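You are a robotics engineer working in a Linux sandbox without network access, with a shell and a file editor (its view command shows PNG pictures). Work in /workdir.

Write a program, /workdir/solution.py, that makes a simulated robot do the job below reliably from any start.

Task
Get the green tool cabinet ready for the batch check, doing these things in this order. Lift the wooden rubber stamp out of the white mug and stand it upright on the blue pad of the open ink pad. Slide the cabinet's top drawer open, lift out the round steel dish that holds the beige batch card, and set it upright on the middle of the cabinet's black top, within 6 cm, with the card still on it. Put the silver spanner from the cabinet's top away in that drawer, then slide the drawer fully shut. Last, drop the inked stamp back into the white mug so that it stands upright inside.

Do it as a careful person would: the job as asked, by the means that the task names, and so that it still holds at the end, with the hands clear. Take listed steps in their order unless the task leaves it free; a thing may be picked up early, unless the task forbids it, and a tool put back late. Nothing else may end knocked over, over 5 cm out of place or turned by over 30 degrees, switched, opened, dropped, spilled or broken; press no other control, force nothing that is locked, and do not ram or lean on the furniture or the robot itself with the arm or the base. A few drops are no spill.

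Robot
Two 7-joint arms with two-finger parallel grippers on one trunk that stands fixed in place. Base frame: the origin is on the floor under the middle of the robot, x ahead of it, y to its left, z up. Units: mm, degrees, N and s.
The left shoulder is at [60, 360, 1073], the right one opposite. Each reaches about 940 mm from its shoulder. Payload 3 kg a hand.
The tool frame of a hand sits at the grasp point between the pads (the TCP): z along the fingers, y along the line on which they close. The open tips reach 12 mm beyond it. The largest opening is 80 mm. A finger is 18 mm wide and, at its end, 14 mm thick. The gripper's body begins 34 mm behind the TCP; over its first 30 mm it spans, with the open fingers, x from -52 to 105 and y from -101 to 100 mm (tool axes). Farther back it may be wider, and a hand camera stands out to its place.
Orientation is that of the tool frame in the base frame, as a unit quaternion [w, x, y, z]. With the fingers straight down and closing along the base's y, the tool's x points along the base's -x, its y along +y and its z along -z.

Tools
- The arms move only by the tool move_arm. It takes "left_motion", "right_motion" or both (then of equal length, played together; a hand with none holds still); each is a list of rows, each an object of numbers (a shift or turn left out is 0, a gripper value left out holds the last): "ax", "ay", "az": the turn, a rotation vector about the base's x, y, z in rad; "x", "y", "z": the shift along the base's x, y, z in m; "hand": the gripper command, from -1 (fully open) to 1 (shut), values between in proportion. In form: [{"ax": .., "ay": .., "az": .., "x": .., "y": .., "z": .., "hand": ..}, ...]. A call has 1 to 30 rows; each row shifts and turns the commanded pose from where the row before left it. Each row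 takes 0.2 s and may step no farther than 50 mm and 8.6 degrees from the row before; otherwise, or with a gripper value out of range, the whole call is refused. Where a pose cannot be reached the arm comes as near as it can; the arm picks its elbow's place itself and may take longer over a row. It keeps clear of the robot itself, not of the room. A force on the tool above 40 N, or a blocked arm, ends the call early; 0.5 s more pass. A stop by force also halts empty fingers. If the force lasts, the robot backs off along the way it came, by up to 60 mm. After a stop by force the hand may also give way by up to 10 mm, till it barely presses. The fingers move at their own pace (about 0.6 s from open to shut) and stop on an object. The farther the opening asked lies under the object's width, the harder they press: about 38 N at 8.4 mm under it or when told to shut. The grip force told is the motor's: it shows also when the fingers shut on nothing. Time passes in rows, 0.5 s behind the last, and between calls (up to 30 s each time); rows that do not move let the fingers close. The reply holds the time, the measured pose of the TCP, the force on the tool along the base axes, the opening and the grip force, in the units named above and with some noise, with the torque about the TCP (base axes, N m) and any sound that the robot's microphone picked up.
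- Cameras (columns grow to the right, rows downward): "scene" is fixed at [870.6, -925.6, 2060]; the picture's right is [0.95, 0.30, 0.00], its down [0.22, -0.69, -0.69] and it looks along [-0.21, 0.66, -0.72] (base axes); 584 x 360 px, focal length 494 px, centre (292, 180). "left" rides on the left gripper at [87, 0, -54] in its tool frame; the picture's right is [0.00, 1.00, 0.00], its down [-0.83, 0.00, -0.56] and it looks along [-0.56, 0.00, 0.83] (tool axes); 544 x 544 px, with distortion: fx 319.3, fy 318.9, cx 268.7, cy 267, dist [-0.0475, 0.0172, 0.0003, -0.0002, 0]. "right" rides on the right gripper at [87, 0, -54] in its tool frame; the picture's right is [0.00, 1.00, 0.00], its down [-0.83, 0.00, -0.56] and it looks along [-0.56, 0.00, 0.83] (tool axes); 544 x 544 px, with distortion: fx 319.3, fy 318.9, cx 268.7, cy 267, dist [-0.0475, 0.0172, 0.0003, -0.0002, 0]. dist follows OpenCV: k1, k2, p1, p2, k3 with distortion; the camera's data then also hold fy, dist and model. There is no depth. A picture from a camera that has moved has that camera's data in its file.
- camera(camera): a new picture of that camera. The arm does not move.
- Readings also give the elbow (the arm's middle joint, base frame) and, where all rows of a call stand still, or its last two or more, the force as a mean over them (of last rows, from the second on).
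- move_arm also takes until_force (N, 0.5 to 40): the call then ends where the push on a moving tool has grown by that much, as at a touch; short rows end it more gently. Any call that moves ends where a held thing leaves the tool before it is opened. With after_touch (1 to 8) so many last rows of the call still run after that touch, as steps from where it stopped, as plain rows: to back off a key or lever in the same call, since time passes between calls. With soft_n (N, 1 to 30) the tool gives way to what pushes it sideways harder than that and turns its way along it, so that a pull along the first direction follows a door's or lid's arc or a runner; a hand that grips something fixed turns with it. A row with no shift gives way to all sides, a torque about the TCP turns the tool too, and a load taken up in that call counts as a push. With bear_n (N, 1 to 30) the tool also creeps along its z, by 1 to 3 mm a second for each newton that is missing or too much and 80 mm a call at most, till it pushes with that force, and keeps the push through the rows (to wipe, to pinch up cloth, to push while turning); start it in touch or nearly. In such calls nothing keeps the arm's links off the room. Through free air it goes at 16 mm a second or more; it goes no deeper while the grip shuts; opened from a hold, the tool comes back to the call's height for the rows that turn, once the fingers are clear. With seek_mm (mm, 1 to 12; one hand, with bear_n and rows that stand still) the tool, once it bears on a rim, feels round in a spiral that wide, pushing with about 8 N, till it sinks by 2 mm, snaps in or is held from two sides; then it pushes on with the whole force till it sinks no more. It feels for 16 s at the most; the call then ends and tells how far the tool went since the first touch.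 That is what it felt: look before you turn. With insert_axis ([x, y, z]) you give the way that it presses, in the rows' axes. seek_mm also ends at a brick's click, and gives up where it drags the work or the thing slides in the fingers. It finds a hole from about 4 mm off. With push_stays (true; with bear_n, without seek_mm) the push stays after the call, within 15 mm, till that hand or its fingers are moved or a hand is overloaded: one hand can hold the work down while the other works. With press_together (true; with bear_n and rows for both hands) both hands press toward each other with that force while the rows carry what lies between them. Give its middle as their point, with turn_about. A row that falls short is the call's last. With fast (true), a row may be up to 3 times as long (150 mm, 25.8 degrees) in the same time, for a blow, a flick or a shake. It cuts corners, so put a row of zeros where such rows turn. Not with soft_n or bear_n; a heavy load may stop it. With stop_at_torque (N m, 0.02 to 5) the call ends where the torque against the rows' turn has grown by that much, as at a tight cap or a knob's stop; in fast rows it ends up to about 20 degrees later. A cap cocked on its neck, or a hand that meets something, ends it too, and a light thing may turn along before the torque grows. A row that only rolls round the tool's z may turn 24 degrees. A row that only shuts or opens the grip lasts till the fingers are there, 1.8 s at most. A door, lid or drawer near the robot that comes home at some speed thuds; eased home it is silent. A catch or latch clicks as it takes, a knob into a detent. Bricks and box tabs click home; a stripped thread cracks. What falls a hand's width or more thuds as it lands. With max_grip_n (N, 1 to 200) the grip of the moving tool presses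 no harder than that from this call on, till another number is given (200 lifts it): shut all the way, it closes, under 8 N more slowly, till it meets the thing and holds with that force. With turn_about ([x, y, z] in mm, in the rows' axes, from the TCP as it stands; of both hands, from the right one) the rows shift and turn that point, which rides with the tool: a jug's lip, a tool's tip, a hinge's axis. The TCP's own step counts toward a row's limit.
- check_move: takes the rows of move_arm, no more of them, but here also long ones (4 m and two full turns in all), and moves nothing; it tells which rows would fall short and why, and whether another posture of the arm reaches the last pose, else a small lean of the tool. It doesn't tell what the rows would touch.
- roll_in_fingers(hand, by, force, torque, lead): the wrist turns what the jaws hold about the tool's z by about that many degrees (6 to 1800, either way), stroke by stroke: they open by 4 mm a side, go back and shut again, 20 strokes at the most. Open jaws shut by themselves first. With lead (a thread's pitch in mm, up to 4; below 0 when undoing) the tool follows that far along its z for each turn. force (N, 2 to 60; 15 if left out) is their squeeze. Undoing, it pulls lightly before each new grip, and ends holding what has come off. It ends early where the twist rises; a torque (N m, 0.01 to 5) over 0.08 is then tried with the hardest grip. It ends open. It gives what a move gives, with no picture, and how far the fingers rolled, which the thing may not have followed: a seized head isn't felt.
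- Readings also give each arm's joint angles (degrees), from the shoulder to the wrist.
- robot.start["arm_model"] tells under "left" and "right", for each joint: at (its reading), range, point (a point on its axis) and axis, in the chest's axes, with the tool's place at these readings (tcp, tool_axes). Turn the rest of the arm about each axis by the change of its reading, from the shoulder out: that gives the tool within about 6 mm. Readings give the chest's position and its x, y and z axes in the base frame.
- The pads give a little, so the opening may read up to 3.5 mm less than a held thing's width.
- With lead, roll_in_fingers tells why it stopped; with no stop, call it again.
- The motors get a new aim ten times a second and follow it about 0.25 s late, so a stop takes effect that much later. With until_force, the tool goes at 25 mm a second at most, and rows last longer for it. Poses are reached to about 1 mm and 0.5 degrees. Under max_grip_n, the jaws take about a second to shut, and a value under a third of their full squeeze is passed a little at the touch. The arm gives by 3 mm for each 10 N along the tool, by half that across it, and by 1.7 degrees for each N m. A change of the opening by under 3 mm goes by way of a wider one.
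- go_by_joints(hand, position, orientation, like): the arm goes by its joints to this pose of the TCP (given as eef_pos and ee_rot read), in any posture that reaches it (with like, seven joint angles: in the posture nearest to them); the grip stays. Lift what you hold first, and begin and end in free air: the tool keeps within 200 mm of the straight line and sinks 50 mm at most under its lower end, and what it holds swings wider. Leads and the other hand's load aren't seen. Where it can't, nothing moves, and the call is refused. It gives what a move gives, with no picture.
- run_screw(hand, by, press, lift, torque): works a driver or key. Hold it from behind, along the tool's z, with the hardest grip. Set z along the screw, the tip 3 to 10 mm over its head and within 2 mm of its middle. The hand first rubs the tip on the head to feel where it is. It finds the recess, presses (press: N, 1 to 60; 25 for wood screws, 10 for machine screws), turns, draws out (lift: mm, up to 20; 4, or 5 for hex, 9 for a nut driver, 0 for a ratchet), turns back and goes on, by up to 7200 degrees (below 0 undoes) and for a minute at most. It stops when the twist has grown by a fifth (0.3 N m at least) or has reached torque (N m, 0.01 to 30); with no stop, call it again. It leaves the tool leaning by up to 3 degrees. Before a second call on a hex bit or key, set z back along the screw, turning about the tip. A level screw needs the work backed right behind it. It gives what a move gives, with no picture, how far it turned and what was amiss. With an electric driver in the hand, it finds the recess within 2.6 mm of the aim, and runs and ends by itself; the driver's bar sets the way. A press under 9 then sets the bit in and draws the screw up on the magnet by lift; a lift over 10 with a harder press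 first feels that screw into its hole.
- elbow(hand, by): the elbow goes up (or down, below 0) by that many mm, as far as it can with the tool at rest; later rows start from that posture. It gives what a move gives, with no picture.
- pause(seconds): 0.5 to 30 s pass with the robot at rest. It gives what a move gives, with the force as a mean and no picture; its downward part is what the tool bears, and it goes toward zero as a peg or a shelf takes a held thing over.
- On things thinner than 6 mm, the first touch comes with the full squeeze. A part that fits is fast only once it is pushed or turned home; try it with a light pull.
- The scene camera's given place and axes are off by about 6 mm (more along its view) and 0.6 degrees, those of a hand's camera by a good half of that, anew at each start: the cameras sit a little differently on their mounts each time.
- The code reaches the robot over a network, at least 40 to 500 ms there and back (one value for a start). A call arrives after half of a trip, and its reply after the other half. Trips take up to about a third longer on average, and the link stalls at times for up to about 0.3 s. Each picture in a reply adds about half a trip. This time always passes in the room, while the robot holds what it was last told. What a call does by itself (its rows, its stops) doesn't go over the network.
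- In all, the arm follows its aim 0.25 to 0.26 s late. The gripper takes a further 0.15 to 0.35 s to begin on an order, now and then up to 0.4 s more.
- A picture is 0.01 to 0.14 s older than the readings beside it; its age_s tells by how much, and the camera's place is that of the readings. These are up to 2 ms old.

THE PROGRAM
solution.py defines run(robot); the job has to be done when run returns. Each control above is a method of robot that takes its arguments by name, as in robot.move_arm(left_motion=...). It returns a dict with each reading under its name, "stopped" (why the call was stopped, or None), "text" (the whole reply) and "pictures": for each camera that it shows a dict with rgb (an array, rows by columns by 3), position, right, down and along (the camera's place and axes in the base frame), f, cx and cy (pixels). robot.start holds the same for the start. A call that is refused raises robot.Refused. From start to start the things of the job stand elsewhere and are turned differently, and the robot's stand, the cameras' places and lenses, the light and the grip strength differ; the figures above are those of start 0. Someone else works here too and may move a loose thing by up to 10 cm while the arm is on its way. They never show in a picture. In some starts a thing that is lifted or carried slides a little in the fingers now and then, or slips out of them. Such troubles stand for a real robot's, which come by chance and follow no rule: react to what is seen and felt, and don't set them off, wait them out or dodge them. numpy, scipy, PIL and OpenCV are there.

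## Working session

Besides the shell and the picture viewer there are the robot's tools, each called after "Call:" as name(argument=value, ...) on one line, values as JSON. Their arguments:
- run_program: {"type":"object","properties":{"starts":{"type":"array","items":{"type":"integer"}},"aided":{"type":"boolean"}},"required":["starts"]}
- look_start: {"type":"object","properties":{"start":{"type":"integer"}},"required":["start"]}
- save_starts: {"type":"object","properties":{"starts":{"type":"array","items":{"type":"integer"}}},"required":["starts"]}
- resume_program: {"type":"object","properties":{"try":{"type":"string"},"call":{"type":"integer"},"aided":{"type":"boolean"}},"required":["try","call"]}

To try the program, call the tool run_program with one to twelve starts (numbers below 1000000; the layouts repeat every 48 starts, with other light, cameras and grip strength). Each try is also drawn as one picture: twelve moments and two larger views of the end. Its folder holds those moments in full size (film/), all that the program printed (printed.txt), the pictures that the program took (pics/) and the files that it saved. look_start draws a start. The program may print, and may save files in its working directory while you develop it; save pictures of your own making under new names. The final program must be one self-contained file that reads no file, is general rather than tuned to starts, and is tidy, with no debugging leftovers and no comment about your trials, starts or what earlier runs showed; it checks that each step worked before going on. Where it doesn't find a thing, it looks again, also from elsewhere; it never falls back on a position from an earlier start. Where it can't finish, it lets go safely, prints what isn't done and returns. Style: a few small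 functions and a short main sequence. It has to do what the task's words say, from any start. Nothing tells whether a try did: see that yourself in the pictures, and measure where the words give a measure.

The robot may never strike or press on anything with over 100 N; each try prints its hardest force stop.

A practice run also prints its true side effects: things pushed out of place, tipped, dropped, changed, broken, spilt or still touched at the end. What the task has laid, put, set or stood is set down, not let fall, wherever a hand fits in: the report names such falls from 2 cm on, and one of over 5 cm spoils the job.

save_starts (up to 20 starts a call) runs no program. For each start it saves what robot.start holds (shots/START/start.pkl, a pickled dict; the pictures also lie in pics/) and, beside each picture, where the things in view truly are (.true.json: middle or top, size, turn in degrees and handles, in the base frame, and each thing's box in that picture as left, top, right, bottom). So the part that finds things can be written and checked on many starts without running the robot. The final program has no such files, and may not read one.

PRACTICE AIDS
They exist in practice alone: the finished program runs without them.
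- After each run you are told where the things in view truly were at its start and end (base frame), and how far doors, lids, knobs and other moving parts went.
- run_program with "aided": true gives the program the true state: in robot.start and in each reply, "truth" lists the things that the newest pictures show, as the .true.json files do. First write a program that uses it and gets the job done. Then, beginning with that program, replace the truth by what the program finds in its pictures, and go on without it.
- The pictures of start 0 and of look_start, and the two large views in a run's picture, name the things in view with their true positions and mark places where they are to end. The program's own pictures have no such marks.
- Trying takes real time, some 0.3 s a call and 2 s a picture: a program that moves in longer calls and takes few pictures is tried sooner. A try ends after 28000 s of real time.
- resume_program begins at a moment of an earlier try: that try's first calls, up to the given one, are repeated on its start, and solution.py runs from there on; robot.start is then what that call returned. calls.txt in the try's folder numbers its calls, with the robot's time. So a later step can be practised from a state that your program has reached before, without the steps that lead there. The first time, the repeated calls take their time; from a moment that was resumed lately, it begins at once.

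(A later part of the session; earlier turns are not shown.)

View /tmp/t0.png

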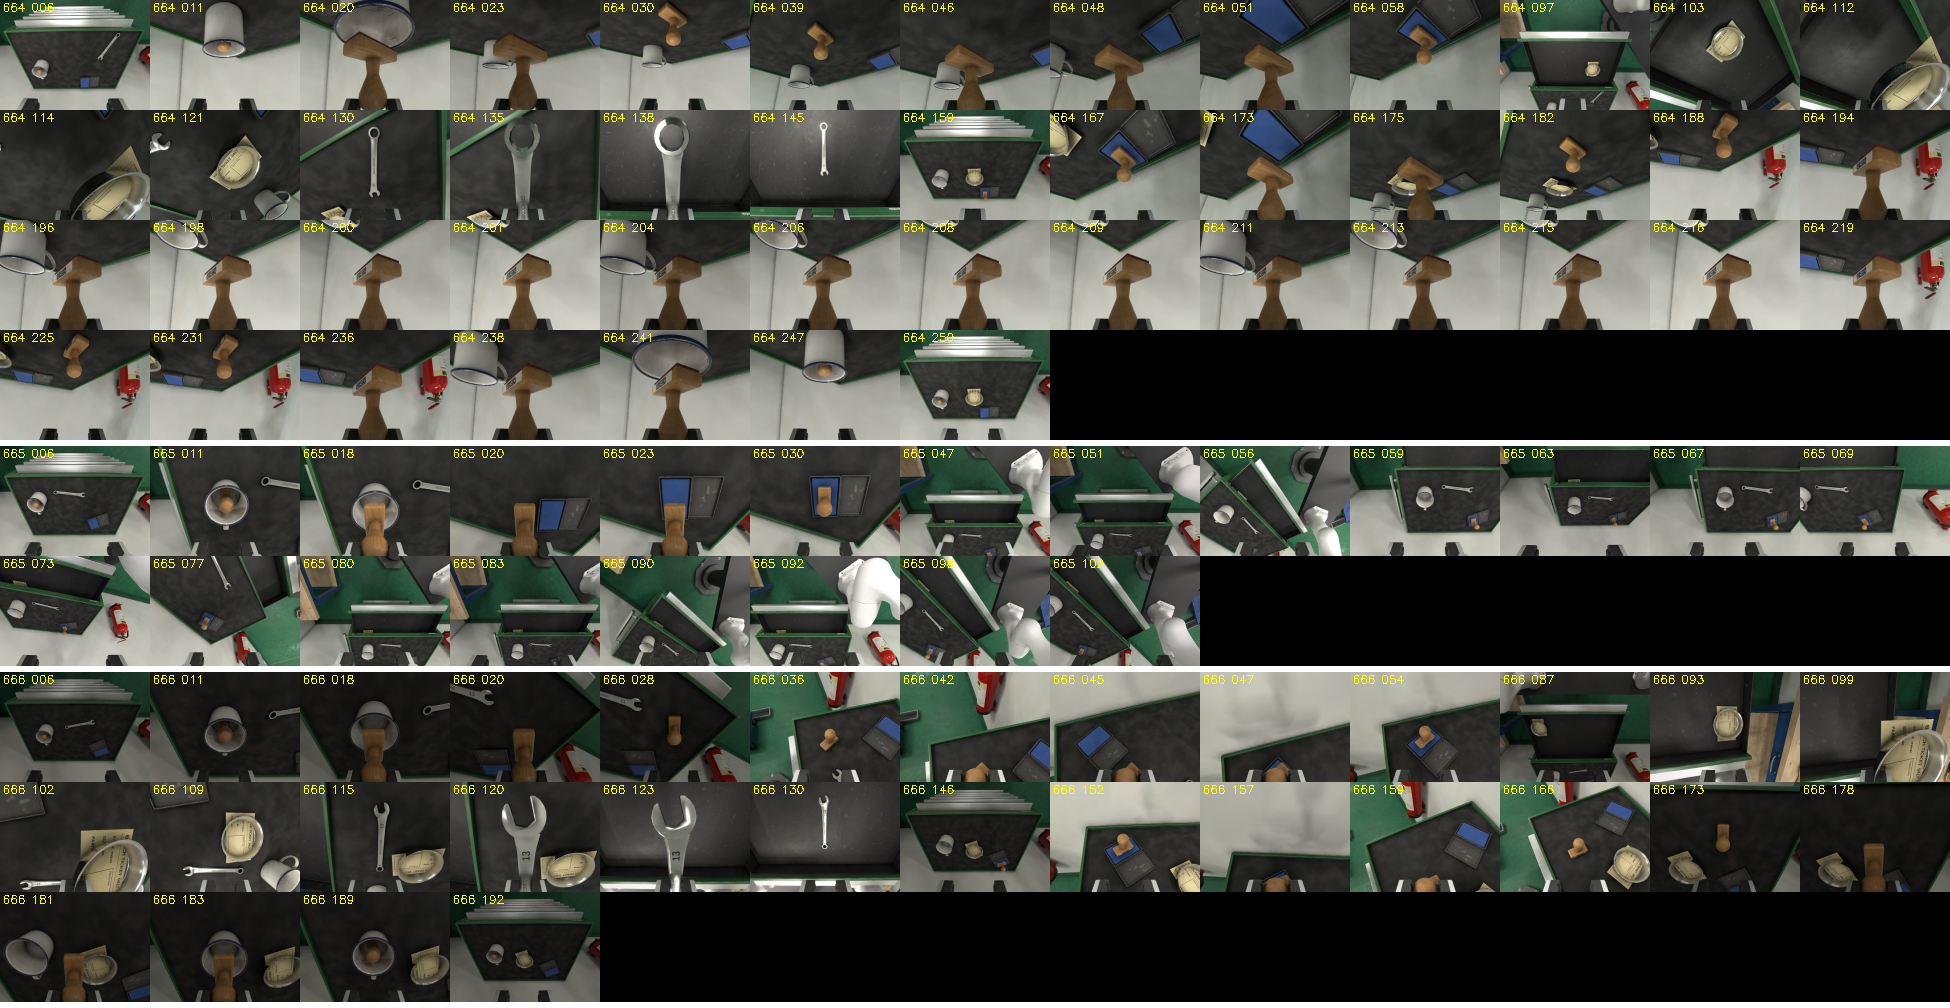

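View /tmp/t1.png

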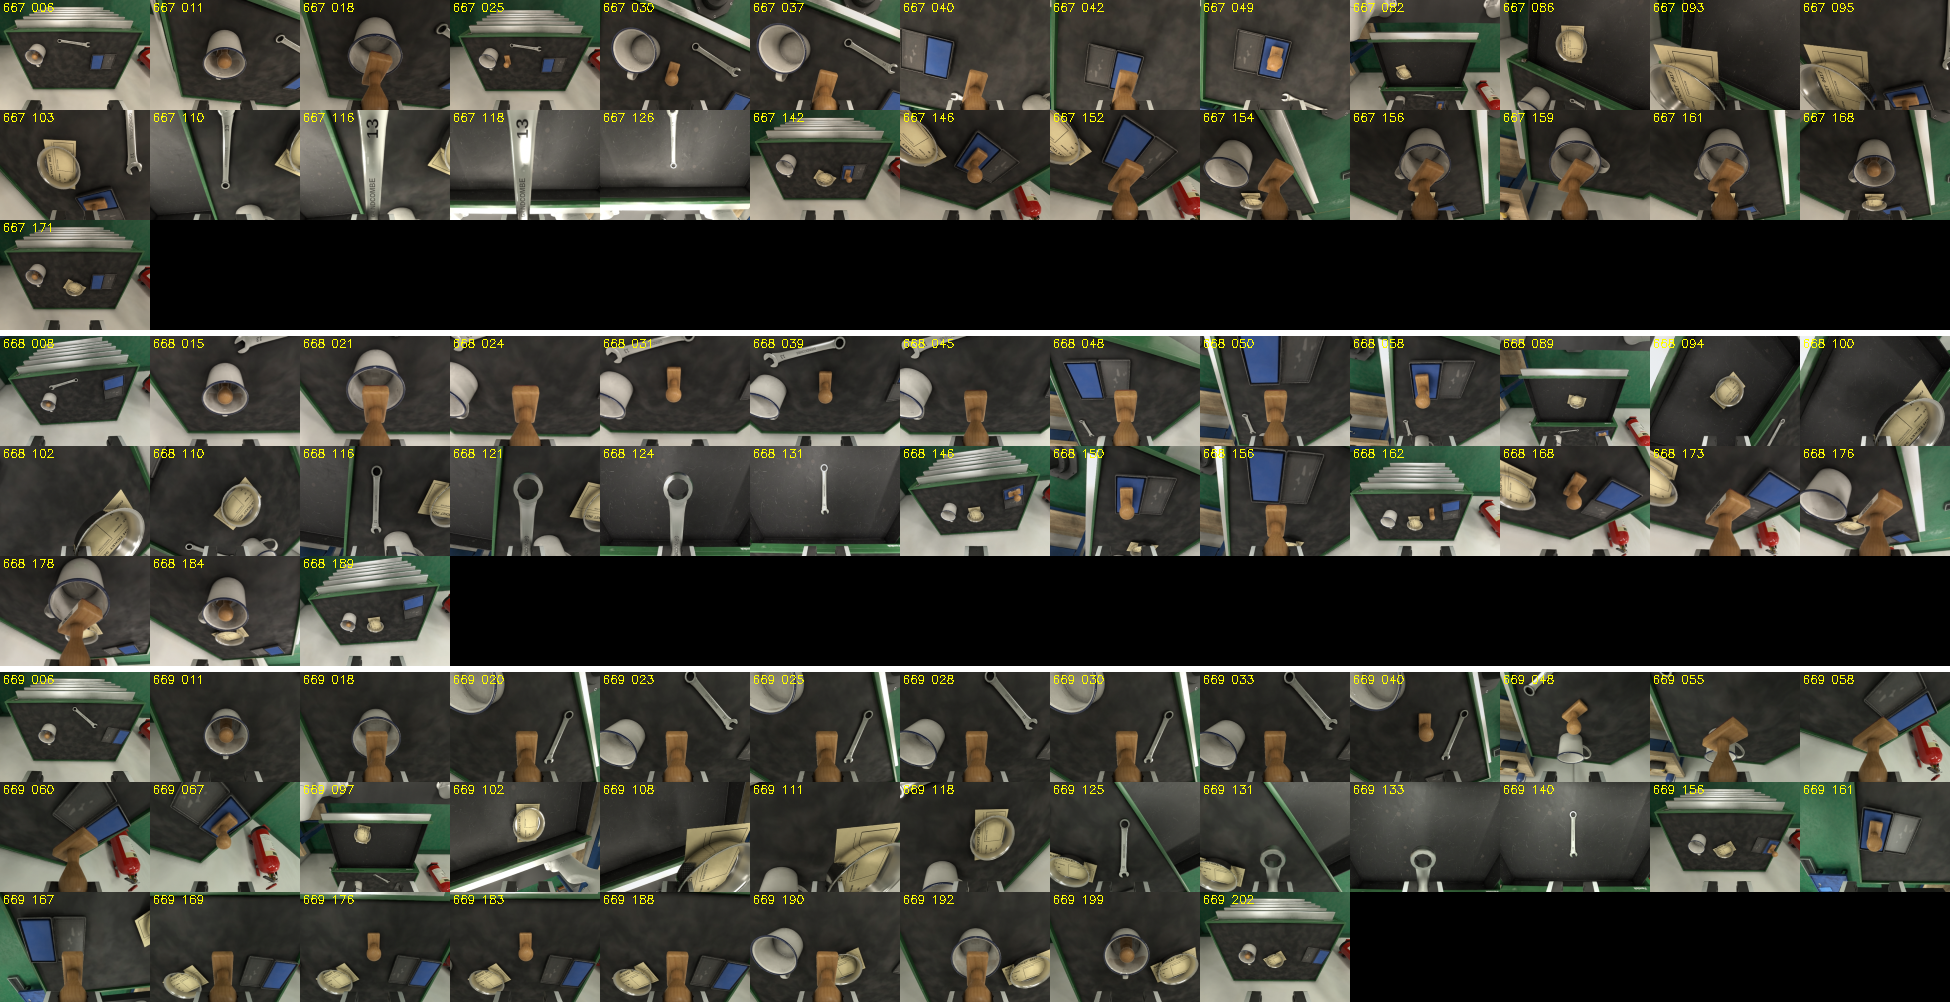

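View /tmp/t2.png

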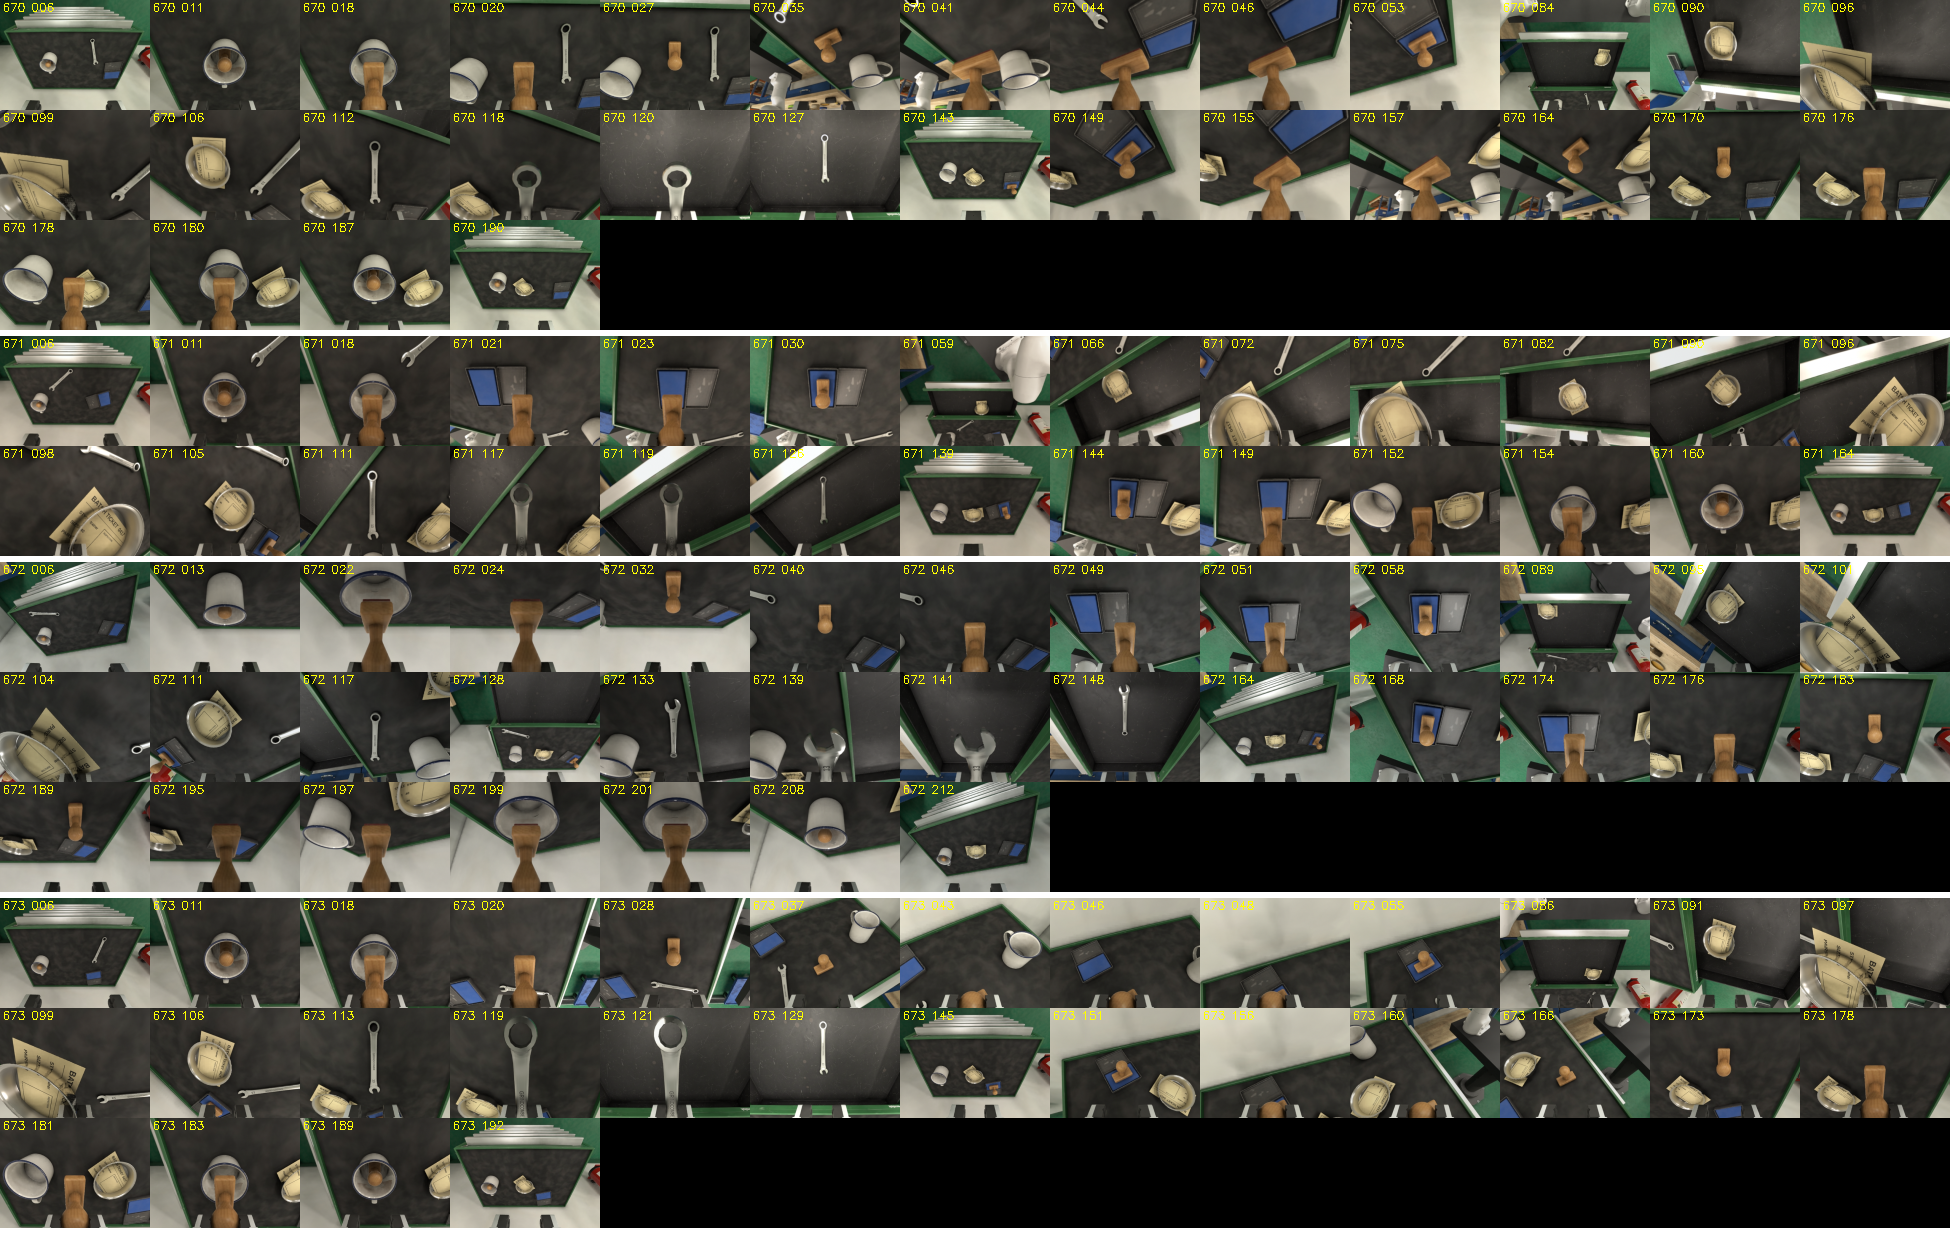

